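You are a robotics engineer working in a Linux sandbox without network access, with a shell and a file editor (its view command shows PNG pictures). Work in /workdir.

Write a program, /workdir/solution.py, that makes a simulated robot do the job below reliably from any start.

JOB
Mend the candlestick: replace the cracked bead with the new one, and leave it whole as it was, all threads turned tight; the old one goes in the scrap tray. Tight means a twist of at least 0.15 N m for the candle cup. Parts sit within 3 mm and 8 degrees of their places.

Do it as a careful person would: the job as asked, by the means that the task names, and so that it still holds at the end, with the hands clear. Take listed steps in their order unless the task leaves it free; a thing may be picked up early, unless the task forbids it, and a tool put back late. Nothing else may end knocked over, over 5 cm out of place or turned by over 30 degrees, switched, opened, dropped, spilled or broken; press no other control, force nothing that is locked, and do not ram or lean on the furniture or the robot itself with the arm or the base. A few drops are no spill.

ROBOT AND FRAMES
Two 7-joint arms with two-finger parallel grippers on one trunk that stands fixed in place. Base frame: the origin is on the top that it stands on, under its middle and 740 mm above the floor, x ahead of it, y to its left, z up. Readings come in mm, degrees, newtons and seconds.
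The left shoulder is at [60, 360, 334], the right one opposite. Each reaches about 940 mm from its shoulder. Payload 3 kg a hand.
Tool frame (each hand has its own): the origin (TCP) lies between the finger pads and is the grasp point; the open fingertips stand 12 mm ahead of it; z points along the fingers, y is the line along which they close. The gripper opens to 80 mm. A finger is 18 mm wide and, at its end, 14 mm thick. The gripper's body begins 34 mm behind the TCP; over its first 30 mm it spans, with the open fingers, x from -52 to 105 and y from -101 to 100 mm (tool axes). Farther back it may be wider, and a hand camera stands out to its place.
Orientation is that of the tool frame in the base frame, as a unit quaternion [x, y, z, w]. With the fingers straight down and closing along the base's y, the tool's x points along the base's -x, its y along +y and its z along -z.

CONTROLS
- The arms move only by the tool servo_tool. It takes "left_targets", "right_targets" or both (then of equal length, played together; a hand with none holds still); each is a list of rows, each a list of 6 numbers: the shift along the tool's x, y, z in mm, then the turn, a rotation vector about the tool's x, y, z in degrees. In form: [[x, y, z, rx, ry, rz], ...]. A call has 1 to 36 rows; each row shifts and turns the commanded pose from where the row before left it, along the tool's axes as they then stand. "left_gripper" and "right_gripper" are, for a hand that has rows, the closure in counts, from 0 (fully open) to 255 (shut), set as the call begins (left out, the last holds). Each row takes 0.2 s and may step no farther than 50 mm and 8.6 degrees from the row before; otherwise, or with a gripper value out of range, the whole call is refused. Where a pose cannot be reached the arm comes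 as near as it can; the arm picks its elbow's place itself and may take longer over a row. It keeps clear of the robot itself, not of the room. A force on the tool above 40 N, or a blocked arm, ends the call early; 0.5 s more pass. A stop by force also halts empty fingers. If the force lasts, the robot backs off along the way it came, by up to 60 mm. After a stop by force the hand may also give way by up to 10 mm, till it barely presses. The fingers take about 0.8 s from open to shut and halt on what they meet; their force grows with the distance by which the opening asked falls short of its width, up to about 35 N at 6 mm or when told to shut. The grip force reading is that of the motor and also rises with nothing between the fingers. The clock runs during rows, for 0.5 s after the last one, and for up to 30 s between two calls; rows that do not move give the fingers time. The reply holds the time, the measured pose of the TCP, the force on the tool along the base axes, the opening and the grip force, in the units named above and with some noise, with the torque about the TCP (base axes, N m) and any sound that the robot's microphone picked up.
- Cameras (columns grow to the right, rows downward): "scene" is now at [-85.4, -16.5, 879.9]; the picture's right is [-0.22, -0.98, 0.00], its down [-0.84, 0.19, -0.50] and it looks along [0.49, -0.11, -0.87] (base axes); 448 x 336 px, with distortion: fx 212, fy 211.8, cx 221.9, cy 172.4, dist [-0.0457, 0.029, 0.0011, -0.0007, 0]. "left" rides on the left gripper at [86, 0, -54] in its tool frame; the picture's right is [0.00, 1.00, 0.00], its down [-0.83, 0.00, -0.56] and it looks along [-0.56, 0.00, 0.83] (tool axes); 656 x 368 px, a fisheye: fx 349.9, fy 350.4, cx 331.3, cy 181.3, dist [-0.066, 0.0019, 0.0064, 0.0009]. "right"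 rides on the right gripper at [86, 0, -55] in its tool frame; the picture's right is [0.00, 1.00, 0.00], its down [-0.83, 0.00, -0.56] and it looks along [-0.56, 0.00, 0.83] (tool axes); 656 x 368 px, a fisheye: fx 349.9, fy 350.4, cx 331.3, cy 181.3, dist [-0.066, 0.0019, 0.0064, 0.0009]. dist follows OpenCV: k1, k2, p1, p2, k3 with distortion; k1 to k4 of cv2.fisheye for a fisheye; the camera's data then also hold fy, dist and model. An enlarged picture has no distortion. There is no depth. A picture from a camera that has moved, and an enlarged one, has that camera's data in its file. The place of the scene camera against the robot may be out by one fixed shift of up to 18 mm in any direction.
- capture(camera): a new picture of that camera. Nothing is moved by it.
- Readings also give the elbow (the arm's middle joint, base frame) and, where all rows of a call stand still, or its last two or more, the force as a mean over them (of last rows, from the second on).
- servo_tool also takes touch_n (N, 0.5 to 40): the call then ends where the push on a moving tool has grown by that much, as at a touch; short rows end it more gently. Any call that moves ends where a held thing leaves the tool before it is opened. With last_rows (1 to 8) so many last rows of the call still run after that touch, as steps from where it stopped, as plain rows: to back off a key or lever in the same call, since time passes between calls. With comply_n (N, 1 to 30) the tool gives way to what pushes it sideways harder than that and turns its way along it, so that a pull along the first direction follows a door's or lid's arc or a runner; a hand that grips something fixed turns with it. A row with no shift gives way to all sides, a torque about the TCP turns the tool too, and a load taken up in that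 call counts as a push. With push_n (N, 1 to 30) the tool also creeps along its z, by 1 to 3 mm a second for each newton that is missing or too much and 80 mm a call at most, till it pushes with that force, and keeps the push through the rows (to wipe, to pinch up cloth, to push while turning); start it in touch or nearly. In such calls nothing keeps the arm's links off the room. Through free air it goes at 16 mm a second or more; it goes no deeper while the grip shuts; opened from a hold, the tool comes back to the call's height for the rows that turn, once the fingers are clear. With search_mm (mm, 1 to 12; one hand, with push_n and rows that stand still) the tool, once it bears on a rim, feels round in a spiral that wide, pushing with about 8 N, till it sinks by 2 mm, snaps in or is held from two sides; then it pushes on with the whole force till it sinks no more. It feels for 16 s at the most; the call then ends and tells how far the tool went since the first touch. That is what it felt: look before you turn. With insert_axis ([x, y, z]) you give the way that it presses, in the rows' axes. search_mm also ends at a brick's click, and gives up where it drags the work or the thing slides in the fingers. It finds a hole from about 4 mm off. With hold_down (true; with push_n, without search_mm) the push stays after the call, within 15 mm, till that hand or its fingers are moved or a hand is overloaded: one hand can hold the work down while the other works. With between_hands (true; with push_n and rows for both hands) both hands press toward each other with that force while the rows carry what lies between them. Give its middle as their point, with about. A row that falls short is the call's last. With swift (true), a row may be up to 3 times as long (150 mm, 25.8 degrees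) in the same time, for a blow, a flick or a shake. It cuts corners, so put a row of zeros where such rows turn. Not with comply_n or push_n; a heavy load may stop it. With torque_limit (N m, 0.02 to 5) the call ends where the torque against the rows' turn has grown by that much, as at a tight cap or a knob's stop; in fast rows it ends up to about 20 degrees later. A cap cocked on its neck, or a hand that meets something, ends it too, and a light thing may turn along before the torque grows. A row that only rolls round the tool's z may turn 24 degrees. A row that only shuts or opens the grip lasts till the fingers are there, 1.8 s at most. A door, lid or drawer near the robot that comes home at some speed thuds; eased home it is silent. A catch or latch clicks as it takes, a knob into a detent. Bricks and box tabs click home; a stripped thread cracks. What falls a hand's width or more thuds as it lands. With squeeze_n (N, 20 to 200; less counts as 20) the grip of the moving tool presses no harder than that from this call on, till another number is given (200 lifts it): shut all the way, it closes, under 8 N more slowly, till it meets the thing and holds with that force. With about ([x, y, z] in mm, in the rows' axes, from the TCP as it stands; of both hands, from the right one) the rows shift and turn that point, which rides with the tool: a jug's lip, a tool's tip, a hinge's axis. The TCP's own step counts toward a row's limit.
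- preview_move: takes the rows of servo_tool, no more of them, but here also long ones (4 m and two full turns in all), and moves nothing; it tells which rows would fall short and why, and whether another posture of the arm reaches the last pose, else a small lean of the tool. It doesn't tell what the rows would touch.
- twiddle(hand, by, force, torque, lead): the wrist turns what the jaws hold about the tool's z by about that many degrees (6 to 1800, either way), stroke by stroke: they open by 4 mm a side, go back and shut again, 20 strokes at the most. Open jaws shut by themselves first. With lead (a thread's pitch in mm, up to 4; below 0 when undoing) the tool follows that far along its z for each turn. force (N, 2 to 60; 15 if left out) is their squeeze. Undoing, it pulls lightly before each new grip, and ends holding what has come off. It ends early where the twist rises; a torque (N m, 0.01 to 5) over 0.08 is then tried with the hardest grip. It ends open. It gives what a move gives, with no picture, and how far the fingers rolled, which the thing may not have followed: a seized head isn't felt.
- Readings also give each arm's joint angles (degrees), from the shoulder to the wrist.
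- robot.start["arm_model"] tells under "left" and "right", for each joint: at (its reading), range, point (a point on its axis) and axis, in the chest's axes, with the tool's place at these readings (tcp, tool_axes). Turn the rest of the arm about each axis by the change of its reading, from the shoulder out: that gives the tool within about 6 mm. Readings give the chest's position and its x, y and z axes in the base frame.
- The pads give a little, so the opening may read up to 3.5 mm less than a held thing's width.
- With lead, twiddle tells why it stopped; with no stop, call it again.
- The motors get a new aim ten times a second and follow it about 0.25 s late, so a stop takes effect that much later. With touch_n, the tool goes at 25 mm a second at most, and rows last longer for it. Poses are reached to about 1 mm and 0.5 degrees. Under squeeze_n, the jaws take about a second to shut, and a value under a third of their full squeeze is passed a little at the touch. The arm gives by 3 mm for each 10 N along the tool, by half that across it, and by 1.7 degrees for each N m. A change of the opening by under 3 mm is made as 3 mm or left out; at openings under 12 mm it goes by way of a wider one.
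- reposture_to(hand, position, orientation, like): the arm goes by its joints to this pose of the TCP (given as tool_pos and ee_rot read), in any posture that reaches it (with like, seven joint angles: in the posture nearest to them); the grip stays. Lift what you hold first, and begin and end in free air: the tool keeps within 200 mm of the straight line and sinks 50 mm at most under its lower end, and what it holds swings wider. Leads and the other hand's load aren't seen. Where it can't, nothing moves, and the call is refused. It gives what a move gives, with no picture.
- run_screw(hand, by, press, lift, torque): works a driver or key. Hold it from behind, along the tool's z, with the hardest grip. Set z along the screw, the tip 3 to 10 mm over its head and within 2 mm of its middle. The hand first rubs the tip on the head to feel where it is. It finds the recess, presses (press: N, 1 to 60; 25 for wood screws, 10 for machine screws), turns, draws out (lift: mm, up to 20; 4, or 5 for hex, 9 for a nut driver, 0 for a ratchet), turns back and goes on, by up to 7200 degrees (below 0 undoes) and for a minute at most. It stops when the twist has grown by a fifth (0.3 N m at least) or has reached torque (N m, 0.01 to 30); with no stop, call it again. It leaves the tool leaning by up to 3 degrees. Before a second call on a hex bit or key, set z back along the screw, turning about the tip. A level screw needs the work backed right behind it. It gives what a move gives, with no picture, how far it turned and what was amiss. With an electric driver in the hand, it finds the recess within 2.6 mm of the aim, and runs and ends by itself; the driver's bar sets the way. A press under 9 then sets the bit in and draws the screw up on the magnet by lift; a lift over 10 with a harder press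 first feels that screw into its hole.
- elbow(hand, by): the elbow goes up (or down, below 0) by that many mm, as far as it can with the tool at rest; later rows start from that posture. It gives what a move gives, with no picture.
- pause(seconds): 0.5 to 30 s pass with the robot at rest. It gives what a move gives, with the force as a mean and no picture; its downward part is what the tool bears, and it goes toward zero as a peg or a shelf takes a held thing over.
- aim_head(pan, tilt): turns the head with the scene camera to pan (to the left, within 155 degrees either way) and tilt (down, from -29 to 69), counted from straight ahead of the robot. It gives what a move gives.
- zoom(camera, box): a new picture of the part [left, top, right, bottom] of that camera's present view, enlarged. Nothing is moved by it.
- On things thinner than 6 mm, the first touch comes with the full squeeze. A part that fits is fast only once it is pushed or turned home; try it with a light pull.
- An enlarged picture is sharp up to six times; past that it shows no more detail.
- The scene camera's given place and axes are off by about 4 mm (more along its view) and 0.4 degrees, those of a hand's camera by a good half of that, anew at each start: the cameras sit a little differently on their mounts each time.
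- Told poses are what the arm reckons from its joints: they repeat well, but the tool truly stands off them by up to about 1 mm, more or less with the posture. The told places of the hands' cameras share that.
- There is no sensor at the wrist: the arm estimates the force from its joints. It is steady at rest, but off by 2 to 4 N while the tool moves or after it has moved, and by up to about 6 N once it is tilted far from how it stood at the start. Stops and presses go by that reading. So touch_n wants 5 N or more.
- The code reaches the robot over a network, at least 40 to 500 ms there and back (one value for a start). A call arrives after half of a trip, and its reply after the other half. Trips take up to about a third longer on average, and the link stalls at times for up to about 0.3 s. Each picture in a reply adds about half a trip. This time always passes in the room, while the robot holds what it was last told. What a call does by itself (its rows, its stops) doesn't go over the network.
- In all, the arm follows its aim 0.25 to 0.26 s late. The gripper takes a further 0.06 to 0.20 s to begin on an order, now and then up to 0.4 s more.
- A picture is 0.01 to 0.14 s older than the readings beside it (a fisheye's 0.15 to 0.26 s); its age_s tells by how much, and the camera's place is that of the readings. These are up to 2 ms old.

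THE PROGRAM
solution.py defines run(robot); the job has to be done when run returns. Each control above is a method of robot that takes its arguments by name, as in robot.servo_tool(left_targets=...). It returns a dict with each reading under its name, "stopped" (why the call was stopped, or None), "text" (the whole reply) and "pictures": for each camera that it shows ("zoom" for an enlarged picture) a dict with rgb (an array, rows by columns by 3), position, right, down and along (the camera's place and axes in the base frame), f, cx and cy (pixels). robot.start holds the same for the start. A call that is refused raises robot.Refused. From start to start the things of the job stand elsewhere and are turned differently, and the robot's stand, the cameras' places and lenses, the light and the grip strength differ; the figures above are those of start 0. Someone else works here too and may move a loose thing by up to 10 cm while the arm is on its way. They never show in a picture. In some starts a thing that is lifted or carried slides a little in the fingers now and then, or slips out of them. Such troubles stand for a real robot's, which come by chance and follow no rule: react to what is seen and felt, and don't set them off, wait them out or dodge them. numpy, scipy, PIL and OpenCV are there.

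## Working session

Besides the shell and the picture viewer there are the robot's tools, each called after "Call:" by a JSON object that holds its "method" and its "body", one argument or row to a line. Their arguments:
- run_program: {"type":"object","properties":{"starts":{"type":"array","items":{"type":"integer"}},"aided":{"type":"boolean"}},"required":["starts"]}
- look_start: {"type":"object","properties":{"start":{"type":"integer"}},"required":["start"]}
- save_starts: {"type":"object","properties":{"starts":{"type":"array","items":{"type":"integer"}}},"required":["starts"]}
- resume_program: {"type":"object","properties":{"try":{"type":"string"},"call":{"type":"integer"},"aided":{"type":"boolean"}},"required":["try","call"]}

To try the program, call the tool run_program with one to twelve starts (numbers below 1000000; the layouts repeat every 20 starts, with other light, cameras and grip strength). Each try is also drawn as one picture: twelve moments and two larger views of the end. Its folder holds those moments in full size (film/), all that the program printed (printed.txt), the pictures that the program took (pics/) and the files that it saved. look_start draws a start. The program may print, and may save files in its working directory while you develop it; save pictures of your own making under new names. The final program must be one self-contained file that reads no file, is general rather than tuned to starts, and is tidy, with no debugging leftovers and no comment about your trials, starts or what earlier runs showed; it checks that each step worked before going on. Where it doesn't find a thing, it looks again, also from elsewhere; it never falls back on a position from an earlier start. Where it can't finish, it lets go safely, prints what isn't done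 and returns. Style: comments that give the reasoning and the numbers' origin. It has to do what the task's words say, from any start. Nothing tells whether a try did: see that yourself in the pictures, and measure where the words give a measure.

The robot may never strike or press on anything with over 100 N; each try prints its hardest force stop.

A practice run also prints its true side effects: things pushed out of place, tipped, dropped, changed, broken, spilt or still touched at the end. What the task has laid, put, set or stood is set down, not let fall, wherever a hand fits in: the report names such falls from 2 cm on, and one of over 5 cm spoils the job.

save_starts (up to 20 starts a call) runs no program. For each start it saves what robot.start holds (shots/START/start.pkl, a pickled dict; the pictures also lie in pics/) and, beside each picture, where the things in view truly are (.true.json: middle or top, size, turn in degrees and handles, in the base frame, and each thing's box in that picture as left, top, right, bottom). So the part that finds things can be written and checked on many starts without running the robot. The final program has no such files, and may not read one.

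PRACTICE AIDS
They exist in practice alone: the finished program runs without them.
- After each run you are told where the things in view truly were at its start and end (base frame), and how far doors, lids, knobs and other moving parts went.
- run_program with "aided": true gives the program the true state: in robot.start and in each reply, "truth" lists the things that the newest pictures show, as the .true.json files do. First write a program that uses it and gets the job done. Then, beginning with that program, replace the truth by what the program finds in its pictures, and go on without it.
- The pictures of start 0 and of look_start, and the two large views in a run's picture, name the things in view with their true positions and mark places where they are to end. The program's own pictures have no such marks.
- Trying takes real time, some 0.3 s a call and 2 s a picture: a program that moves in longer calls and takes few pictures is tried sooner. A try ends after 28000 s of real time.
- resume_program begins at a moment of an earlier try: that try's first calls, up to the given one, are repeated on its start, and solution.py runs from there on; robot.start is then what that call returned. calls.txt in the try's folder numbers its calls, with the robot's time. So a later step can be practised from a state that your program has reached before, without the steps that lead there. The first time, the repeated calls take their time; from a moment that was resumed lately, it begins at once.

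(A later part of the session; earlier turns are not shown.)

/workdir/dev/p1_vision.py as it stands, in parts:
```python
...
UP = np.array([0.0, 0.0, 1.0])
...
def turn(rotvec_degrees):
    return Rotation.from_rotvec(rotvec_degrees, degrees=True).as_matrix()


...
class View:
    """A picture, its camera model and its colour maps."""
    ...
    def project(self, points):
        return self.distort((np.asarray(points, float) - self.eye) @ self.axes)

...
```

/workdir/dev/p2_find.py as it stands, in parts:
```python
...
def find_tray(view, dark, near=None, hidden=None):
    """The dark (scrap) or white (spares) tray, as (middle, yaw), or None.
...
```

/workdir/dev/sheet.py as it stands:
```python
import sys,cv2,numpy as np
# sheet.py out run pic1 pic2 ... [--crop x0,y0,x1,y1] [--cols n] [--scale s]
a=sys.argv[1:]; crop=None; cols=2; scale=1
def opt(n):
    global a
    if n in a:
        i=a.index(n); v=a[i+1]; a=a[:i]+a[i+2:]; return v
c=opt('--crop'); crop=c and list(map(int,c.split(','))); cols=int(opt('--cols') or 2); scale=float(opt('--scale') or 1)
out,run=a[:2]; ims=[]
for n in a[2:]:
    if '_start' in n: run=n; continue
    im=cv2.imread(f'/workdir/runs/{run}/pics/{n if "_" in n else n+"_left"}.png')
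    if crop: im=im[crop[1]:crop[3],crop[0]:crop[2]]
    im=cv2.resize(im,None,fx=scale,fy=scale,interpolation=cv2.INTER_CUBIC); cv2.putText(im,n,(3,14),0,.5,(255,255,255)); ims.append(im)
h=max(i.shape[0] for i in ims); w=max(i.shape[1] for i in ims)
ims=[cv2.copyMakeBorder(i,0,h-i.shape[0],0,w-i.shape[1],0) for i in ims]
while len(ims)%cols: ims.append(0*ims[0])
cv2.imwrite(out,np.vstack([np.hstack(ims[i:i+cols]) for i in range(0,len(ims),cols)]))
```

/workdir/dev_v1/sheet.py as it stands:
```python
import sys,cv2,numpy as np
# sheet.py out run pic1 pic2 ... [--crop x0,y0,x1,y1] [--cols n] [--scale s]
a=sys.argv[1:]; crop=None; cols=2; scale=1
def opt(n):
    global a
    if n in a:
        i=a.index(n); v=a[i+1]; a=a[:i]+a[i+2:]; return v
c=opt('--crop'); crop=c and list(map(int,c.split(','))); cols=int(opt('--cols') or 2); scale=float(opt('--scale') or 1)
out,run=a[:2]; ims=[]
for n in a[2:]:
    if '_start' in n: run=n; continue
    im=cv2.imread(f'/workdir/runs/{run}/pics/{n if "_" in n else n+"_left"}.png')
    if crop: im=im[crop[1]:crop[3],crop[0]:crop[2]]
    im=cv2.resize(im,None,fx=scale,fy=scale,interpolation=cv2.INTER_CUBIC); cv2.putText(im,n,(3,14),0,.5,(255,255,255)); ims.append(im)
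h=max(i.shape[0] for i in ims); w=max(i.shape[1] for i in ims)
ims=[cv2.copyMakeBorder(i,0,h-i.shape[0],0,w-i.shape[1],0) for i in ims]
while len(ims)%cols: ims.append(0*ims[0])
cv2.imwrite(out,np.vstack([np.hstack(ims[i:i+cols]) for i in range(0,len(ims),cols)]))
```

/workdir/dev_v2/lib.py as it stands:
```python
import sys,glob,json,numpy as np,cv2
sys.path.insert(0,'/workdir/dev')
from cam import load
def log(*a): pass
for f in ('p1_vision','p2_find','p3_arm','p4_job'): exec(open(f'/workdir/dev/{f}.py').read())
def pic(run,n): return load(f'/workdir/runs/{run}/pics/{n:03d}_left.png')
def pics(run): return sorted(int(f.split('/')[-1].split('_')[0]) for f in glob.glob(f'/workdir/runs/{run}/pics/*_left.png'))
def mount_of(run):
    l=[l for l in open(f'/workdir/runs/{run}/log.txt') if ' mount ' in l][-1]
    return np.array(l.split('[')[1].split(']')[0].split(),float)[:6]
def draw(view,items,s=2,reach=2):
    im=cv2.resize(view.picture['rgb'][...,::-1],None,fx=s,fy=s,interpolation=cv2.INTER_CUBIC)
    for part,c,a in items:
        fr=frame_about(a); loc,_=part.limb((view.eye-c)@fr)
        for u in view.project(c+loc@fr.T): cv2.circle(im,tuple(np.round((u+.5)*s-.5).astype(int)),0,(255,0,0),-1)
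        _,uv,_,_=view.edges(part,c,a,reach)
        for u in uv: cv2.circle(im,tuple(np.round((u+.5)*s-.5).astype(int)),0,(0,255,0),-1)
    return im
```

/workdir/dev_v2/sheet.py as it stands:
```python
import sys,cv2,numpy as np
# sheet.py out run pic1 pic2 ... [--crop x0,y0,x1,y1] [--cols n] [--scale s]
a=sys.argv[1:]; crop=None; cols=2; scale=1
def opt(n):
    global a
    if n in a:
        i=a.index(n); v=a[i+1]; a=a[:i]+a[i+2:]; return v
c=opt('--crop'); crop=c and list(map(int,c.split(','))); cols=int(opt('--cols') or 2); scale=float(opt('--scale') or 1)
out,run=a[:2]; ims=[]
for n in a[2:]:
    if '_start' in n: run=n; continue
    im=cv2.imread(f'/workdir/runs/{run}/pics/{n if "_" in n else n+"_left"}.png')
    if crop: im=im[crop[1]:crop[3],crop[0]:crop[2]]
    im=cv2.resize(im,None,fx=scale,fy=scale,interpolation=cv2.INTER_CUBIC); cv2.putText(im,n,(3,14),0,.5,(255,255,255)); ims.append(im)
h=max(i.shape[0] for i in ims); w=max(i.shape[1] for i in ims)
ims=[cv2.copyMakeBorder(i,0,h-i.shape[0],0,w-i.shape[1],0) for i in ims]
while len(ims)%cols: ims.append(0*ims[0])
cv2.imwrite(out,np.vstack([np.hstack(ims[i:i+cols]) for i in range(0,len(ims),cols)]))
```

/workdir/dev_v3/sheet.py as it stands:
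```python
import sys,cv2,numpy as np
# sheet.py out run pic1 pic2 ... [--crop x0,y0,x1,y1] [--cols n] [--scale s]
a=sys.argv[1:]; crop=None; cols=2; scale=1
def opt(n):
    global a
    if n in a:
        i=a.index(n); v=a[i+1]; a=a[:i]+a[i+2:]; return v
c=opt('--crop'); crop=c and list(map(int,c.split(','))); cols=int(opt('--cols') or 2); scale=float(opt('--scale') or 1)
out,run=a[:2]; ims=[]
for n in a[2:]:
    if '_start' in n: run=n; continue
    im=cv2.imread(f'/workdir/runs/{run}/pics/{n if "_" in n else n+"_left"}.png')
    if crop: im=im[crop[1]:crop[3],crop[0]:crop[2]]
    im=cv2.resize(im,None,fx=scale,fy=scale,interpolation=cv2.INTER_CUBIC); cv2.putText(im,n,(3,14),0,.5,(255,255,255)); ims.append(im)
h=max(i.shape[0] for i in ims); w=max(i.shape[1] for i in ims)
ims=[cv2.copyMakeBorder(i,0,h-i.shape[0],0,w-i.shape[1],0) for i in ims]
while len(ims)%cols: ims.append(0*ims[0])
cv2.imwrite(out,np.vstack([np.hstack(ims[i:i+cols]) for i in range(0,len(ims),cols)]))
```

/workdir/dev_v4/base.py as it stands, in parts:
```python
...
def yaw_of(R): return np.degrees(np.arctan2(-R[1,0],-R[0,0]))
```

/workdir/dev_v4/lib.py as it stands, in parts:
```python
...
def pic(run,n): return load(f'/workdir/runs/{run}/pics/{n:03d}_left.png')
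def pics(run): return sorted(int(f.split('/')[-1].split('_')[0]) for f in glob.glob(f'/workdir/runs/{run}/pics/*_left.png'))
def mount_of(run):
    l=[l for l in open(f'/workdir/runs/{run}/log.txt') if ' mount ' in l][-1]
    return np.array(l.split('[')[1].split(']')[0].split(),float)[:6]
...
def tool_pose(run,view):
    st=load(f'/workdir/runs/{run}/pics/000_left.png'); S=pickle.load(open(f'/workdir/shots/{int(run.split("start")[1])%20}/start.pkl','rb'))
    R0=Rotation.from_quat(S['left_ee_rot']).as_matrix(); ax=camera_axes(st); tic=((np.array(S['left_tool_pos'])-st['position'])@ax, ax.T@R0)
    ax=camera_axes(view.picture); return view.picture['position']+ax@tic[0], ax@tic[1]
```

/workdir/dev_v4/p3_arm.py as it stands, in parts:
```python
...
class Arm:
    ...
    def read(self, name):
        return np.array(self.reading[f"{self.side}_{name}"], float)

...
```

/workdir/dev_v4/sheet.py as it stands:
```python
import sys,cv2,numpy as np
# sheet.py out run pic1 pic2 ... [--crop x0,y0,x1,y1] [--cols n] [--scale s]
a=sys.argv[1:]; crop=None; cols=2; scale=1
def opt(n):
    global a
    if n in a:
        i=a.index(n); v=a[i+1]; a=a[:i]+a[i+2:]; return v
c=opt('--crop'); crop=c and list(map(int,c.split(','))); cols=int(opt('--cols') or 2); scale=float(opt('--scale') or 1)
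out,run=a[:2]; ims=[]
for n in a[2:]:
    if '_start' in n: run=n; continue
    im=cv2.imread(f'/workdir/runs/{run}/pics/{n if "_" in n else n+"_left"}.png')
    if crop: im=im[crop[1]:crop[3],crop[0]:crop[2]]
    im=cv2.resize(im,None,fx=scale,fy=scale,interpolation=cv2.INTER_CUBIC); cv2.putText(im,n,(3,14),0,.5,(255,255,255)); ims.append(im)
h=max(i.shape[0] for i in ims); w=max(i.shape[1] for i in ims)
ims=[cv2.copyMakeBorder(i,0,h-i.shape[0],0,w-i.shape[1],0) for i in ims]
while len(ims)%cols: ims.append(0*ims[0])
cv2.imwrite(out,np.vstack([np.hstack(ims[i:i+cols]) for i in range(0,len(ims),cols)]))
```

```bash
cd /workdir; cat runs/018_start41/printed.txt; grep -v "veto\| clasp \| step \| stroke \|on_rod cup\| pull \|on_rod yellow" runs/018_start41/log.txt | cut -c1-260 | head -90
```

```text
Setback: the cracked bead slipped from the fingers
Setback: the new bead slipped from the fingers
The candlestick is mended.
cpu 8.7
0 0 STAGE [[cracked bead 1 130.39] [new bead 1 118.59]]
2 0 survey 560.00 [250.20 -61.61 0.00] [[300.00 128.00 0.00] 66] [[308.00 -316.00 0.00] 108] [304.17 -311.09 20.00] || F[257,-63,70]y81 C[257,-63,149]y81 Y[257,-63,118]y81 K[257,-63,90]y81 N[301,-309,20]y109
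4 4.4 plan [250.20 -61.61 195.00] 31.75 15.00 -0.00 [14.70 18.20 7.60 95.40 -2.60 66.60 22.90] || F[257,-63,70]y81 C[257,-63,149]y81 Y[257,-63,118]y81 K[257,-63,90]y81 N[301,-309,20]y109
16 20.0 mount [1.91 2.54 -2.62 0.08 0.03 0.04 -2.17 -0.02] [0.79 0.73 0.79 0.78 0.78 0.78 0.81 0.78] || F[257,-63,70]y81 C[257,-63,149]y81 Y[257,-63,118]y81 K[257,-63,90]y81 N[301,-309,20]y109
17 20.0 plan [255.89 -62.87 195.00] 31.96 -180.00 -0.00 [38.70 3.70 25.80 143.60 -3.00 33.20 -178.90] || F[257,-63,70]y81 C[257,-63,149]y81 Y[257,-63,118]y81 K[257,-63,90]y81 N[301,-309,20]y109
123 186.2 held cup [[0.01 -0.24 12.26] [-0.00 -0.01] 0.70] [[0.92 -0.14 11.69] [1.35 -0.05] 0.69] || F[256,-64,70]y81 C[254,-64,184]y-13 Y[256,-64,118]y82 K[256,-64,90]y82 N[301,-309,20]y109
124 186.2 plan [360.00 -150.00 19.00] 47.40 75.00 0.00 [41.80 -1.50 23.70 142.90 1.00 38.50 89.30] || F[256,-64,70]y81 C[254,-64,184]y-13 Y[256,-64,118]y82 K[256,-64,90]y82 N[301,-309,20]y109
126 190.3 held cup [[0.02 -0.29 12.29] [0.00 -0.02] 0.71] [[0.98 -0.12 11.68] [1.38 -0.05] 0.69] || F[256,-64,70]y81 C[361,-149,65]y-22 Y[256,-64,118]y82 K[256,-64,90]y82 N[301,-309,20]y109
127 193.8 lowered [-0.14 0.42 3.61] [0.50 0.00 -1.00] || F[256,-64,70]y81 C[360,-149,23]y-22 Y[256,-64,118]y82 K[256,-64,90]y82 N[301,-309,20]y109
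128 196.3 lowered [0.66 -0.58 -0.59] [1.10 0.20 -0.10] || F[256,-64,70]y81 C[360,-150,19]y-22 Y[256,-64,118]y82 K[256,-64,90]y82 N[301,-309,20]y109
131 200.3 plan [360.63 -150.59 195.00] 48.00 75.00 -0.00 [40.50 18.10 19.70 117.20 -8.30 46.00 80.50] || F[256,-64,70]y81 C[360,-150,19]y-22 Y[256,-64,118]y82 K[256,-64,90]y82 N[301,-309,20]y109
133 201.9 sight cup [359.52 -150.95 19.00] [0.00 0.00 1.00] 0.96 [0.96] || F[256,-64,70]y81 C[360,-150,19]y-22 Y[256,-64,118]y82 K[256,-64,90]y82 N[301,-309,20]y109
134 201.9 plan [255.25 -64.46 195.00] 32.00 75.00 -0.00 [40.60 18.30 19.70 116.90 -8.30 46.10 80.50] || F[256,-64,70]y81 C[360,-150,19]y-22 Y[256,-64,118]y82 K[256,-64,90]y82 N[301,-309,20]y109
137 205.0 plan [254.99 -64.17 118.00] 47.99 75.00 -0.00 [40.90 -1.30 24.40 142.80 0.80 38.50 74.60] || F[256,-64,70]y81 C[360,-150,19]y-22 Y[256,-64,118]y82 K[256,-64,90]y82 N[301,-309,20]y109
146 219.3 held yellow bead [[-1.15 -0.22 3.01] [-0.36 0.09] 0.87] [[-0.67 -0.23 2.66] [-0.57 0.56] 0.87] || F[256,-64,70]y81 C[360,-150,19]y-22 Y[256,-64,173]y77 K[256,-64,90]y82 N[301,-309,20]y109
147 219.3 plan [370.00 10.00 12.00] 47.39 60.00 0.36 [41.00 1.30 24.40 143.40 -1.70 35.30 76.70] || F[256,-64,70]y81 C[360,-150,19]y-22 Y[256,-64,173]y77 K[256,-64,90]y82 N[301,-309,20]y109
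149 223.6 held yellow bead [[-1.15 -0.15 3.00] [-0.36 0.08] 0.84] [[-0.51 -0.18 2.56] [-0.85 0.53] 0.86] || F[256,-64,70]y81 C[360,-150,19]y-22 Y[370,10,58]y79 K[256,-64,90]y82 N[301,-309,20]y109
150 227.1 lowered [-0.32 -0.31 3.30] [1.70 0.30 -0.20] || F[256,-64,70]y81 C[360,-150,19]y-22 Y[370,10,16]y79 K[256,-64,90]y82 N[301,-309,20]y109
151 229.2 lowered [-0.02 -0.21 -0.60] [0.70 0.90 -0.10] || F[256,-64,70]y81 C[360,-150,19]y-22 Y[370,10,12]y79 K[256,-64,90]y82 N[301,-309,20]y109
154 233.2 plan [369.98 9.79 195.00] 48.00 60.00 -0.00 [31.80 -1.30 16.70 142.80 0.60 38.40 59.60] || F[256,-64,70]y81 C[360,-150,19]y-22 Y[370,10,12]y79 K[256,-64,90]y82 N[301,-309,20]y109
156 234.9 sight yellow bead [368.69 9.48 11.98] [0.00 0.00 1.00] 1.00 [0.38 1.00] || F[256,-64,70]y81 C[360,-150,19]y-22 Y[370,10,12]y79 K[256,-64,90]y82 N[301,-309,20]y109
157 234.9 plan [255.31 -64.32 195.00] 32.00 60.00 -0.00 [31.80 -1.10 16.70 142.70 0.40 38.30 59.80] || F[256,-64,70]y81 C[360,-150,19]y-22 Y[370,10,12]y79 K[256,-64,90]y82 N[301,-309,20]y109
160 238.2 plan [254.87 -64.33 90.00] 48.00 60.00 -50.00 [40.00 -1.30 25.40 142.80 0.80 38.30 59.30] || F[256,-64,70]y81 C[360,-150,19]y-22 Y[370,10,12]y79 K[256,-64,90]y82 N[301,-309,20]y109
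169 254.4 held cracked bead [[-0.34 -0.18 4.36] [43.90 0.45] 0.55] [[-2.82 -0.25 5.49] [43.90 0.45] 0.83] || F[256,-64,70]y81 C[360,-150,19]y-22 Y[370,10,12]y79 K[256,-63,177]y82 N[301,-309,20]y109
171 256.4 plan [295.31 128.74 260.00] 46.80 30.00 -34.00 [30.90 19.10 21.70 119.30 28.40 81.10 34.60] || F[256,-64,70]y81 C[360,-150,19]y-22 Y[370,10,12]y79 K[256,-63,192]y82 N[301,-309,20]y109
173 259.5 !! servo_tool [heard: thud] [28.60 11.20 20.60 125.90 25.40 81.60 29.90] || F[256,-64,70]y81 C[360,-150,19]y-22 Y[370,10,12]y79 K[249,0,18]y-6t33 N[301,-309,20]y109
173 259.5 STAGED DROP cracked bead [267.30 -15.30 210.30] || F[256,-64,70]y81 C[360,-150,19]y-22 Y[370,10,12]y79 K[249,0,18]y-6t33 N[301,-309,20]y109
173 259.5 SETBACK Setback('the cracked bead slipped from the fingers') || F[256,-64,70]y81 C[360,-150,19]y-22 Y[370,10,12]y79 K[249,0,18]y-6t33 N[301,-309,20]y109
176 263.7 plan [254.62 -64.25 195.00] 29.86 0.00 -0.00 [28.60 11.20 20.60 125.90 25.40 81.60 29.90] || F[256,-64,70]y81 C[360,-150,19]y-22 Y[370,10,12]y79 K[243,-8,16]y4 N[301,-309,20]y109
179 267.1 plan [265.28 -15.26 195.00] 47.41 -15.00 -0.00 [37.40 -1.50 28.10 142.90 0.60 38.30 -0.50] || F[256,-64,70]y81 C[360,-150,19]y-22 Y[370,10,12]y79 K[243,-8,16]y4 N[301,-309,20]y109
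181 269.6 sight cracked bead [241.50 -8.05 15.93] [0.00 0.00 1.00] 0.82 [0.82] || F[256,-64,70]y81 C[360,-150,19]y-22 Y[370,10,12]y79 K[243,-8,16]y4 N[301,-309,20]y109
182 269.6 plan [241.50 -8.05 195.00] 48.00 -15.00 -0.00 [36.90 -8.00 25.00 150.10 5.90 37.20 -19.40] || F[256,-64,70]y81 C[360,-150,19]y-22 Y[370,10,12]y79 K[243,-8,16]y4 N[301,-309,20]y109
184 271.9 sight cracked bead [241.66 -7.94 15.93] [0.00 0.00 1.00] 0.83 [0.83] || F[256,-64,70]y81 C[360,-150,19]y-22 Y[370,10,12]y79 K[243,-8,16]y4 N[301,-309,20]y109
185 271.9 plan [241.66 -7.94 15.93] 0.74 -15.00 15.00 [38.80 -11.10 25.90 153.00 7.80 37.60 -20.60] || F[256,-64,70]y81 C[360,-150,19]y-22 Y[370,10,12]y79 K[243,-8,16]y4 N[301,-309,20]y109
187 275.1 pick cracked bead [241.89 -9.00 14.59] [0.00 0.00 1.00] 0.87 || F[256,-64,70]y81 C[360,-150,19]y-22 Y[370,10,12]y79 K[243,-8,16]y4 N[301,-309,20]y109
189 279.8 pick cracked bead [241.83 -8.24 15.93] [0.00 0.00 1.00] 0.40 || F[256,-64,70]y81 C[360,-150,19]y-22 Y[370,10,12]y79 K[243,-8,16]y4 N[301,-309,20]y109
195 288.6 plan [295.31 128.74 260.00] 47.99 -15.00 -34.00 [51.10 -14.00 15.20 162.10 22.90 18.00 -33.30] || F[256,-64,70]y81 C[360,-150,19]y-22 Y[370,10,12]y79 K[243,-8,190]y4 N[301,-309,20]y109
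198 291.5 plan [296.00 144.00 20.00] 34.22 -165.00 15.00 [31.70 -11.40 16.20 140.30 -4.20 84.20 -11.20] || F[256,-64,70]y81 C[360,-150,19]y-22 Y[370,10,12]y79 K[295,131,257]y25t49 N[301,-309,20]y109
200 298.6 held cracked bead [[-0.09 -0.08 5.35] [-14.93 0.06] 0.46] [[-9.90 -0.40 16.06] [-14.93 0.06] 0.70] || F[256,-64,70]y81 C[360,-150,19]y-22 Y[370,10,12]y79 K[296,143,65]y-125 N[301,-309,20]y109
201 301.7 lowered [-0.08 -0.81 3.74] [0.70 0.00 0.90] || F[256,-64,70]y81 C[360,-150,19]y-22 Y[370,10,12]y79 K[307,137,32]y-125 N[301,-309,20]y109
202 304.4 lowered [-0.38 0.19 -4.16] [0.60 0.30 0.30] || F[256,-64,70]y81 C[360,-150,19]y-22 Y[370,10,12]y79 K[307,138,24]y-125t1 N[301,-309,20]y109
205 308.2 plan [303.32 137.18 260.00] 42.56 -30.00 -34.00 [69.50 -18.80 -30.50 156.70 -7.00 54.50 -161.40] || F[256,-64,70]y81 C[360,-150,19]y-22 Y[370,10,12]y79 K[307,138,20]y-126 N[301,-309,20]y109
207 313.2 sight cracked bead [305.52 138.15 19.97] [0.00 0.00 1.00] 0.85 [0.85] || F[256,-64,70]y81 C[360,-150,19]y-22 Y[370,10,12]y79 K[307,138,20]y-126 N[301,-309,20]y109
208 313.2 plan [304.17 -311.09 195.00] 47.15 -30.00 -0.00 [35.90 -13.00 13.50 142.40 -10.20 81.70 -20.10] || F[256,-64,70]y81 C[360,-150,19]y-22 Y[370,10,12]y79 K[307,138,20]y-126 N[301,-309,20]y109
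210 317.9 sight new bead [299.87 -309.29 19.95] [0.00 0.00 1.00] 1.00 [1.00] || F[256,-64,70]y81 C[360,-150,19]y-22 Y[370,10,12]y79 K[307,138,20]y-126 N[301,-309,20]y109
211 317.9 plan [299.87 -309.29 19.95] 41.17 -60.00 -0.00 [52.70 39.60 22.20 84.30 -16.30 59.40 -20.90] || F[256,-64,70]y81 C[360,-150,19]y-22 Y[370,10,12]y79 K[307,138,20]y-126 N[301,-309,20]y109
213 321.5 pick new bead [299.80 -309.91 18.97] [0.00 0.00 1.00] 1.00 || F[256,-64,70]y81 C[360,-150,19]y-22 Y[370,10,12]y79 K[307,138,20]y-126 N[301,-309,20]y109
215 326.2 pick new bead [300.00 -309.71 19.54] [0.00 0.00 1.00] 0.34 || F[256,-64,70]y81 C[360,-150,19]y-22 Y[370,10,12]y79 K[307,138,20]y-126 N[301,-309,20]y109
220 332.2 plan [254.71 -64.55 195.00] 31.99 -60.00 -0.00 [52.60 56.10 22.10 83.10 -26.20 45.80 -46.30] || F[256,-64,70]y81 C[360,-150,19]y-22 Y[370,10,12]y79 K[307,138,20]y-126 N[301,-310,20]y116
222 335.8 !! servo_tool [heard: thud] [49.70 44.00 26.30 85.90 -22.30 55.20 -48.10] || F[256,-64,70]y81 C[360,-150,19]y-22 Y[370,10,12]y79 K[307,138,20]y-126 N[301,-310,20]y122
222 335.8 STAGED DROP new bead [301.00 -310.30 146.60] || F[256,-64,70]y81 C[360,-150,19]y-22 Y[370,10,12]y79 K[307,138,20]y-126 N[301,-310,20]y122
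222 335.8 SETBACK Setback('the new bead slipped from the fingers') || F[256,-64,70]y81 C[360,-150,19]y-22 Y[370,10,12]y79 K[307,138,20]y-126 N[301,-310,20]y122
226 341.4 plan [254.71 -64.55 195.00] 30.21 -105.00 -0.00 [48.90 40.30 27.70 85.00 -20.60 59.70 -49.10] || F[256,-64,70]y81 C[360,-150,19]y-22 Y[370,10,12]y79 K[307,138,20]y-126 N[301,-310,20]y122
229 344.3 plan [300.60 -310.36 195.00] 47.53 -105.00 -0.00 [22.90 -1.80 42.70 142.70 1.70 38.70 -105.90] || F[256,-64,70]y81 C[360,-150,19]y-22 Y[370,10,12]y79 K[307,138,20]y-126 N[301,-310,20]y122
231 347.9 sight new bead [301.08 -310.15 19.94] [0.00 0.00 1.00] 1.00 [1.00] || F[256,-64,70]y81 C[360,-150,19]y-22 Y[370,10,12]y79 K[307,138,20]y-126 N[301,-310,20]y122
232 347.9 plan [301.08 -310.15 195.00] 47.53 -105.00 -0.00 [43.80 42.60 34.80 84.40 -25.70 61.30 -91.60] || F[256,-64,70]y81 C[360,-150,19]y-22 Y[370,10,12]y79 K[307,138,20]y-126 N[301,-310,20]y122
234 350.4 sight new bead [300.76 -310.16 19.94] [0.00 0.00 1.00] 1.00 [1.00] || F[256,-64,70]y81 C[360,-150,19]y-22 Y[370,10,12]y79 K[307,138,20]y-126 N[301,-310,20]y122
235 350.4 plan [300.76 -310.16 19.94] 42.74 -120.00 -0.00 [43.90 42.20 34.50 84.80 -25.90 61.00 -90.90] || F[256,-64,70]y81 C[360,-150,19]y-22 Y[370,10,12]y79 K[307,138,20]y-126 N[301,-310,20]y122
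237 353.7 pick new bead [300.06 -310.11 19.36] [0.00 0.00 1.00] 1.00 || F[256,-64,70]y81 C[360,-150,19]y-22 Y[370,10,12]y79 K[307,138,20]y-126 N[301,-310,20]y122
239 358.4 pick new bead [300.03 -310.13 19.49] [0.00 0.00 1.00] 0.48 || F[256,-64,70]y81 C[360,-150,19]y-22 Y[370,10,12]y79 K[307,138,20]y-126 N[301,-310,20]y122
244 364.9 plan [254.70 -63.65 195.00] 32.00 -120.00 -0.00 [46.80 58.70 30.00 82.30 -35.00 48.40 -101.90] || F[256,-64,70]y81 C[360,-150,19]y-22 Y[370,10,12]y79 K[307,138,20]y-126 N[301,-311,20]y122
246 369.6 held new bead [[0.01 -0.22 7.34] [0.11 -0.01] 0.66] [[1.28 -0.10 5.93] [0.11 -0.01] 0.70] || F[256,-64,70]y81 C[360,-150,19]y-22 Y[370,10,12]y79 K[307,138,20]y-126 N[256,-64,190]y127t1
247 369.6 plan [254.92 -64.09 100.00] 47.99 -120.00 -0.11 [17.80 -1.80 47.70 142.70 1.60 38.90 -121.40] || F[256,-64,70]y81 C[360,-150,19]y-22 Y[370,10,12]y79 K[307,138,20]y-126 N[256,-64,190]y127t1
249 371.9 held new bead [[0.02 -0.27 7.33] [0.11 -0.01] 0.67] [[1.18 -0.12 6.07] [0.11 -0.01] 0.68] || F[256,-64,70]y81 C[360,-150,19]y-22 Y[370,10,12]y79 K[307,138,20]y-126 N[255,-65,164]y127
253 381.4 thread [0.10 -0.03 99.07] 100.16 None || F[256,-64,70]y81 C[360,-150,19]y-22 Y[370,10,12]y79 K[307,138,20]y-126 N[256,-64,101]y127
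256 383.4 plan [254.56 -64.09 195.00] 31.99 -120.00 -0.00 [22.80 15.20 39.50 143.20 -22.10 26.50 -103.90] || F[256,-64,70]y81 C[360,-150,19]y-22 Y[370,10,12]y79 K[307,138,20]y-126 N[256,-64,90]y127
258 385.4 on_rod new bead [0.30 -0.15 89.34] 0.96 || F[256,-64,70]y81 C[360,-150,19]y-22 Y[370,10,12]y79 K[307,138,20]y-126 N[256,-64,90]y127
259 385.4 plan [368.69 9.48 195.00] 47.99 -120.00 -0.00 [16.00 -2.00 49.60 142.90 2.40 38.30 -122.00] || F[256,-64,70]y81 C[360,-150,19]y-22 Y[370,10,12]y79 K[307,138,20]y-126 N[256,-64,90]y127
261 388.3 sight yellow bead [369.37 10.24 11.99] [0.00 0.00 1.00] 1.00 [0.37 1.00] || F[256,-64,70]y81 C[360,-150,19]y-22 Y[370,10,12]y79 K[307,138,20]y-126 N[256,-64,90]y127
262 388.3 plan [369.37 10.24 11.99] 47.99 -120.00 -0.00 [8.20 -1.70 40.50 142.90 1.50 38.50 -121.20] || F[256,-64,70]y81 C[360,-150,19]y-22 Y[370,10,12]y79 K[307,138,20]y-126 N[256,-64,90]y127
264 391.5 pick yellow bead [369.26 9.96 11.77] [0.00 0.00 1.00] 0.99 || F[256,-64,70]y81 C[360,-150,19]y-22 Y[370,10,12]y79 K[307,138,20]y-126 N[256,-64,90]y127
266 396.2 pick yellow bead [369.34 9.84 12.12] [0.00 0.00 1.00] 0.69 || F[256,-64,70]y81 C[360,-150,19]y-22 Y[370,10,12]y79 K[307,138,20]y-126 N[256,-64,90]y127
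268 398.1 plan [254.79 -63.81 195.00] 31.99 -120.00 -0.00 [22.40 29.40 20.10 138.50 -36.30 17.10 -93.40] || F[256,-64,70]y81 C[360,-150,19]y-22 Y[370,10,12]y79 K[307,138,20]y-126 N[256,-64,90]y127
270 402.0 held yellow bead [[0.42 -0.01 3.41] [0.05 -0.45] 0.83] [[0.33 0.02 3.47] [0.24 -0.88] 0.82] || F[256,-64,70]y81 C[360,-150,19]y-22 Y[256,-63,192]y62t1 K[307,138,20]y-126 N[256,-64,90]y127
271 402.0 plan [254.55 -63.96 128.00] 48.00 -120.00 -0.05 [14.60 -2.40 50.80 143.30 3.60 37.90 -122.80] || F[256,-64,70]y81 C[360,-150,19]y-22 Y[256,-63,192]y62t1 K[307,138,20]y-126 N[256,-64,90]y127
273 404.5 held yellow bead [[0.42 -0.04 3.42] [0.05 -0.45] 0.87] [[0.46 -0.03 3.36] [0.29 -0.44] 0.87] || F[256,-64,70]y81 C[360,-150,19]y-22 Y[255,-64,159]y62t1 K[307,138,20]y-126 N[256,-64,90]y127
277 412.8 thread [0.39 -0.81 117.28] 118.00 stopped in row 15 (left hand): the force on the tool changed by as muc || F[256,-64,70]y81 C[360,-150,19]y-22 Y[256,-65,118]y62 K[307,138,20]y-126 N[256,-64,90]y127
280 414.9 plan [254.54 -63.90 195.00] 31.99 -120.00 -0.00 [18.90 13.40 44.00 142.90 -20.50 29.30 -105.00] || F[256,-64,70]y81 C[360,-150,19]y-22 Y[256,-65,118]y62 K[307,138,20]y-126 N[256,-64,90]y127
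283 416.8 plan [359.52 -150.95 195.00] 47.98 -120.00 -0.00 [12.30 -2.20 53.00 143.10 3.60 38.30 -123.30] || F[256,-64,70]y81 C[360,-150,19]y-22 Y[256,-65,118]y62 K[307,138,20]y-126 N[256,-64,90]y127
285 419.6 sight cup [359.33 -150.48 19.02] [0.00 0.00 1.00] 0.94 [0.94] || F[256,-64,70]y81 C[360,-150,19]y-22 Y[256,-65,118]y62 K[307,138,20]y-126 N[256,-64,90]y127
286 419.6 plan [359.33 -150.48 19.02] 48.00 -120.00 -0.00 [18.50 23.10 43.30 116.50 -21.50 48.30 -105.30] || F[256,-64,70]y81 C[360,-150,19]y-22 Y[256,-65,118]y62 K[307,138,20]y-126 N[256,-64,90]y127
288 422.6 pick cup [359.60 -150.57 19.28] [0.00 0.00 1.00] 0.99 || F[256,-64,70]y81 C[360,-150,19]y-22 Y[256,-65,118]y62 K[307,138,20]y-126 N[256,-64,90]y127
290 427.1 pick cup [359.59 -150.45 19.33] [0.00 0.00 1.00] 0.95 || F[256,-64,70]y81 C[360,-150,19]y-22 Y[256,-65,118]y62 K[307,138,20]y-126 N[256,-64,90]y127
295 433.6 plan [254.63 -63.96 195.00] 32.00 -120.00 -0.00 [28.30 42.00 30.20 114.00 -36.90 34.10 -95.70] || F[256,-64,70]y81 C[360,-150,19]y-22 Y[256,-65,118]y62 K[307,138,20]y-126 N[256,-64,90]y127
297 437.2 held cup [[0.35 -0.12 12.83] [-0.23 -0.23] 0.65] [[0.71 -0.09 12.60] [1.08 0.01] 0.65] || F[256,-64,70]y81 C[255,-63,181]y-28 Y[256,-65,118]y62 K[307,138,20]y-126 N[256,-64,90]y127
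301 445.6 held cup [[0.35 -0.10 12.86] [-0.23 -0.24] 0.61] [[0.65 -0.11 12.66] [0.96 -0.07] 0.62] || F[256,-64,70]y81 C[254,-64,164]y-178 Y[256,-65,118]y62 K[307,138,20]y-126 N[256,-64,90]y127
305 451.9 thread [0.65 -0.33 154.94] 155.30 stopped in row 5 (left hand): the force on the tool changed by as much || F[256,-64,70]y81 C[256,-64,155]y-178 Y[256,-65,118]y62 K[307,138,20]y-126 N[257,-64,90]y127
314 463.8 plan [255.57 -64.53 195.00] 31.98 -180.00 -0.00 [-22.70 49.90 87.30 138.50 -62.60 59.10 -138.10] || F[257,-64,70]y81 C[257,-64,154]y-87 Y[258,-64,118]y62 K[307,138,20]y-126 N[258,-64,90]y126
316 467.6 !! elbow [left hand out of reach, approached as far as the arm can: row 1] [-33.50 7.70 98.00 142.50 -12.10 39.20 -171.40] || F[257,-64,70]y81 C[257,-64,154]y-87 Y[258,-64,118]y62 K[307,138,20]y-126 N[258,-64,90]y126
430 631.9 eased [3.40 -2.80 4.30] || F[258,-66,70]y77 C[258,-65,149]y142 Y[258,-66,118]y56 K[307,138,20]y-126 N[259,-66,90]y121
```

```bash
cd /workdir; cat > /tmp/a.py <<'E'
exec(open('/workdir/dev/lib.py').read())
run='018_start41'
m=mount_of(run); P=pics(run); w=View(pic(run,P[1])).wood
for n in P:
    if 150<n<250:
        v=View(pic(run,n),w,m); t=find_tray(v,True); p,R=tool_pose(run,v)
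        print(n,p.round(),round(yaw_of(R)),t)
E
python3 /tmp/a.py; sed -n 200,235p runs/018_start41/calls.txt | cut -c1-120
```

```text
154 [ 283. -134.   48.] 16 None
162 [ 283. -136.  167.] 15 (array([288., 128.,   0.]), 66)
165 [179. -41. 167.] 10 (array([292., 132.,   0.]), 66)
168 [178. -41. 147.] 10 (array([292., 132.,   0.]), 66)
176 [179. -41. 147.] 10 (array([292., 128.,   0.]), 66)
179 [292.  30.  32.] 12 (array([312., 124.,   0.]), 42)
187 [293.  30. 166.] 12 (array([292., 132.,   0.]), 66)
191 [187. -23. 167.] -5 (array([292., 128.,   0.]), 66)
194 [194. -23. 184.] -5 (array([288., 136.,   0.]), 66)
202 [194. -22. 216.] -5 (array([288., 132.,   0.]), 66)
212 [258.  14. 168.] -65 (array([ 544., -280.,    0.]), 150)
215 [282.  62. 166.] -76 (array([ 152., -376.,    0.]), 60)
218 [262.  69. 168.] -79 (array([ 560., -344.,    0.]), 138)
221 [264.  60.  46.] -79 None
224 [264.  59. -25.] -79 None
232 [289. 211. 277.] -60 (array([296., 144.,   0.]), 72)
236 [334.  83.  24.] 153 (array([292., 144.,   0.]), 66)
243 [315. 218. 276.] -73 (array([296., 140.,   0.]), 72)
247 [ 352. -247.  166.] -100 (array([ 300., -312.,    0.]), 108)
200 299.0 s capture
201 301.7 s servo_tool
202 304.4 s servo_tool
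203 305.9 s servo_tool
204 308.2 s servo_tool
205 308.6 s preview_move
206 313.2 s servo_tool
207 313.6 s capture
208 314.4 s preview_move
209 317.9 s servo_tool
210 318.3 s capture
211 319.0 s preview_move
212 321.5 s servo_tool
213 321.9 s capture
214 326.2 s servo_tool
215 326.6 s capture
216 328.2 s servo_tool
217 329.4 s servo_tool
218 330.7 s servo_tool
219 332.2 s servo_tool
220 332.6 s preview_move
221 334.5 s servo_tool
222 335.8 s servo_tool
223 337.0 s servo_tool
224 339.9 s pause
225 341.4 s servo_tool
226 341.8 s preview_move
227 344.3 s servo_tool
228 344.6 s capture
229 345.2 s preview_move
230 347.9 s servo_tool
231 348.3 s capture
232 349.1 s preview_move
233 350.4 s servo_tool
234 350.8 s capture
235 351.6 s preview_move
```

```bash
cd /workdir; python3 dev/sheet.py /tmp/s1.png 018_start41 212 215 218 221 224 232 236 --cols 3
```

```text
(no output)
```

View /tmp/s1.png

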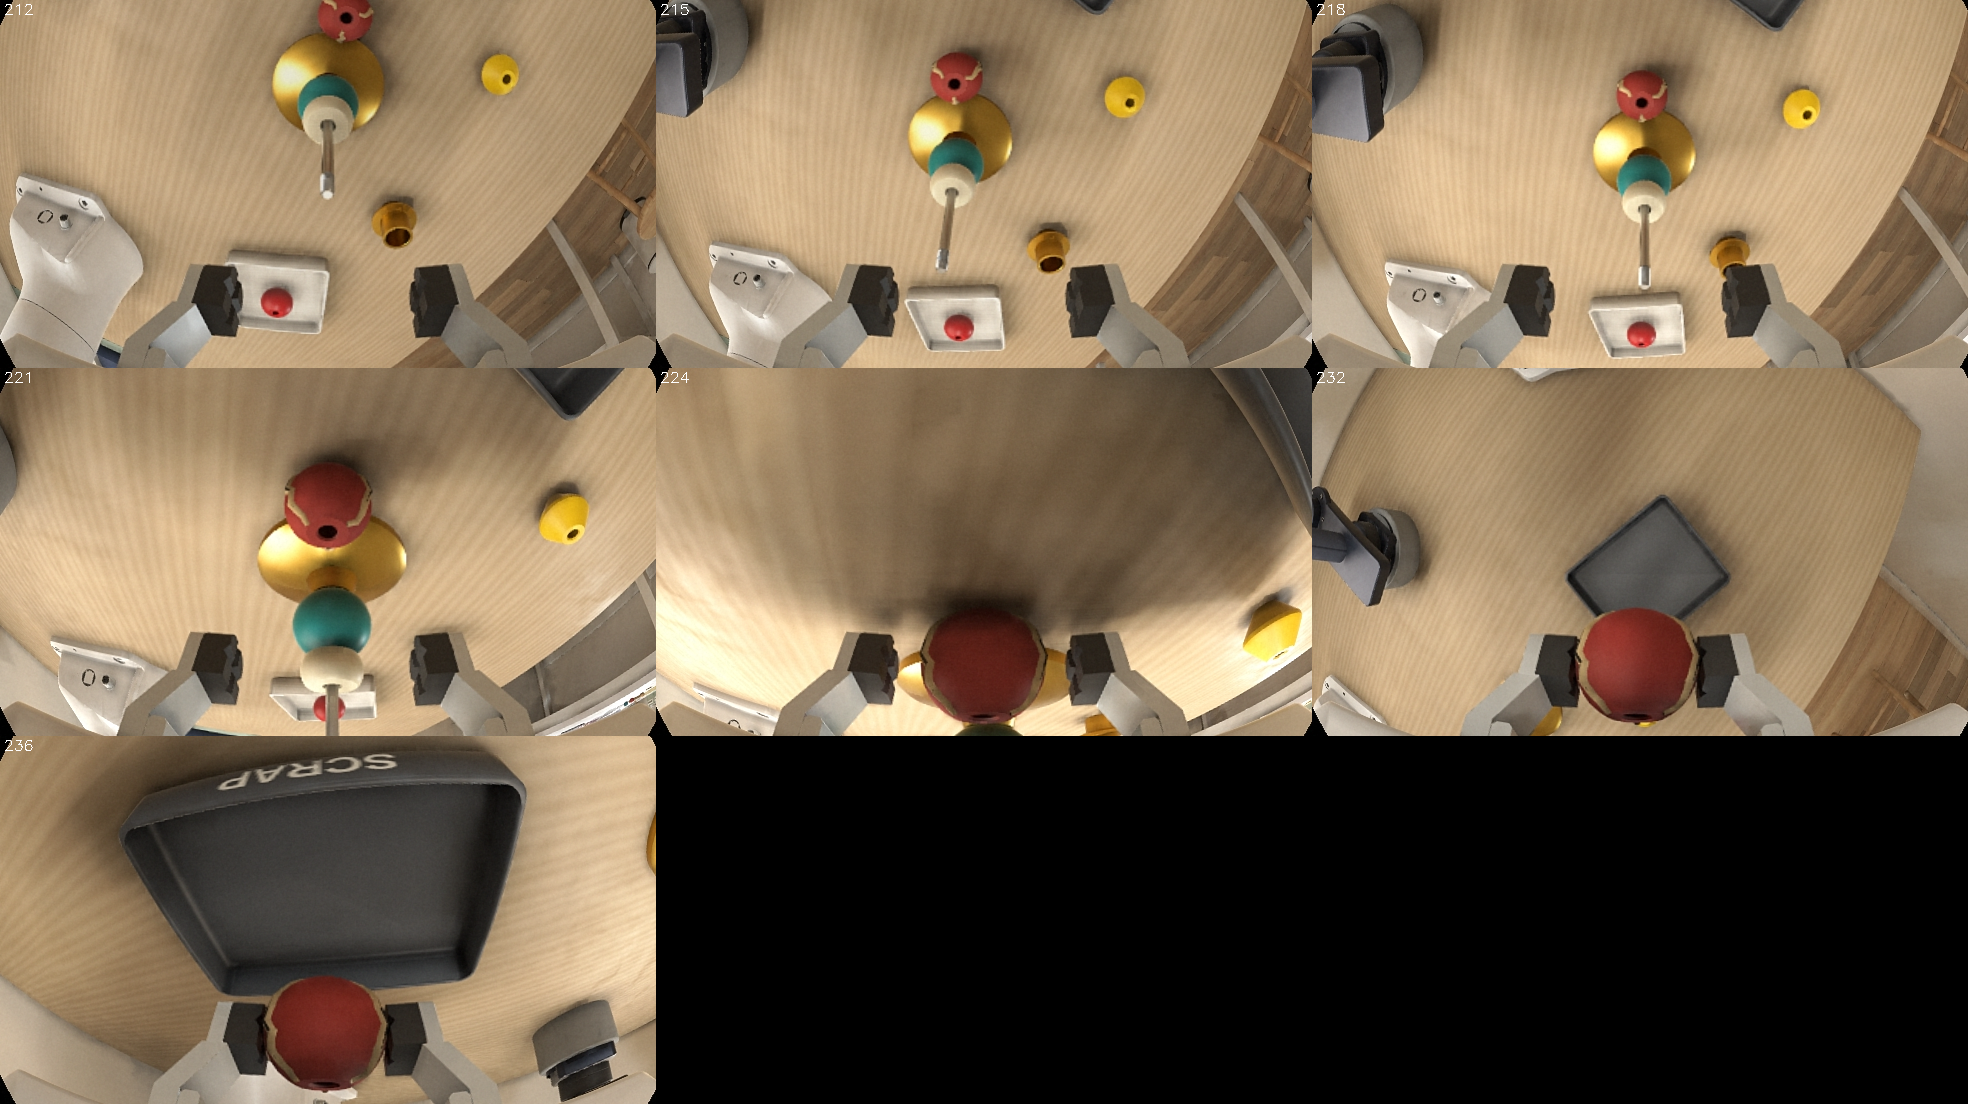

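```bash
cd /workdir; cat > /tmp/a.py <<'E'
exec(open('/workdir/dev/lib.py').read())
run='018_start41'
m=mount_of(run); P=pics(run); w=View(pic(run,P[1])).wood
ims=[]
for n in (218,221,224,232):
    v=View(pic(run,n),w,m); im=v.picture['rgb'][...,::-1].copy(); print(v.eye)
    for c,yaw,col in (((289,125,0),65,(0,255,0)),((295,141,0),70,(0,0,255))):
        t=np.linspace(-1,1,60); o=np.ones(60)
        pts=np.vstack([np.stack([65*a,55*b,22*o],1) for a,b in ((t,o),(t,-o),(o,t),(-o,t))])@turn(yaw*UP).T+c
        for u in v.project(pts): cv2.circle(im,tuple(np.round(u).astype(int)),1,col,-1)
    ims.append(im)
cv2.imwrite('/tmp/s1.png',np.vstack([np.hstack(ims[:2]),np.hstack(ims[2:])]))
E
python3 /tmp/a.py
```

```text
[226.302695  75.645009 253.79036 ]
[224.012053  88.790091 125.433757]
[224.411267  87.800777  54.232055]
[278.228114 162.176193 356.524958]
```

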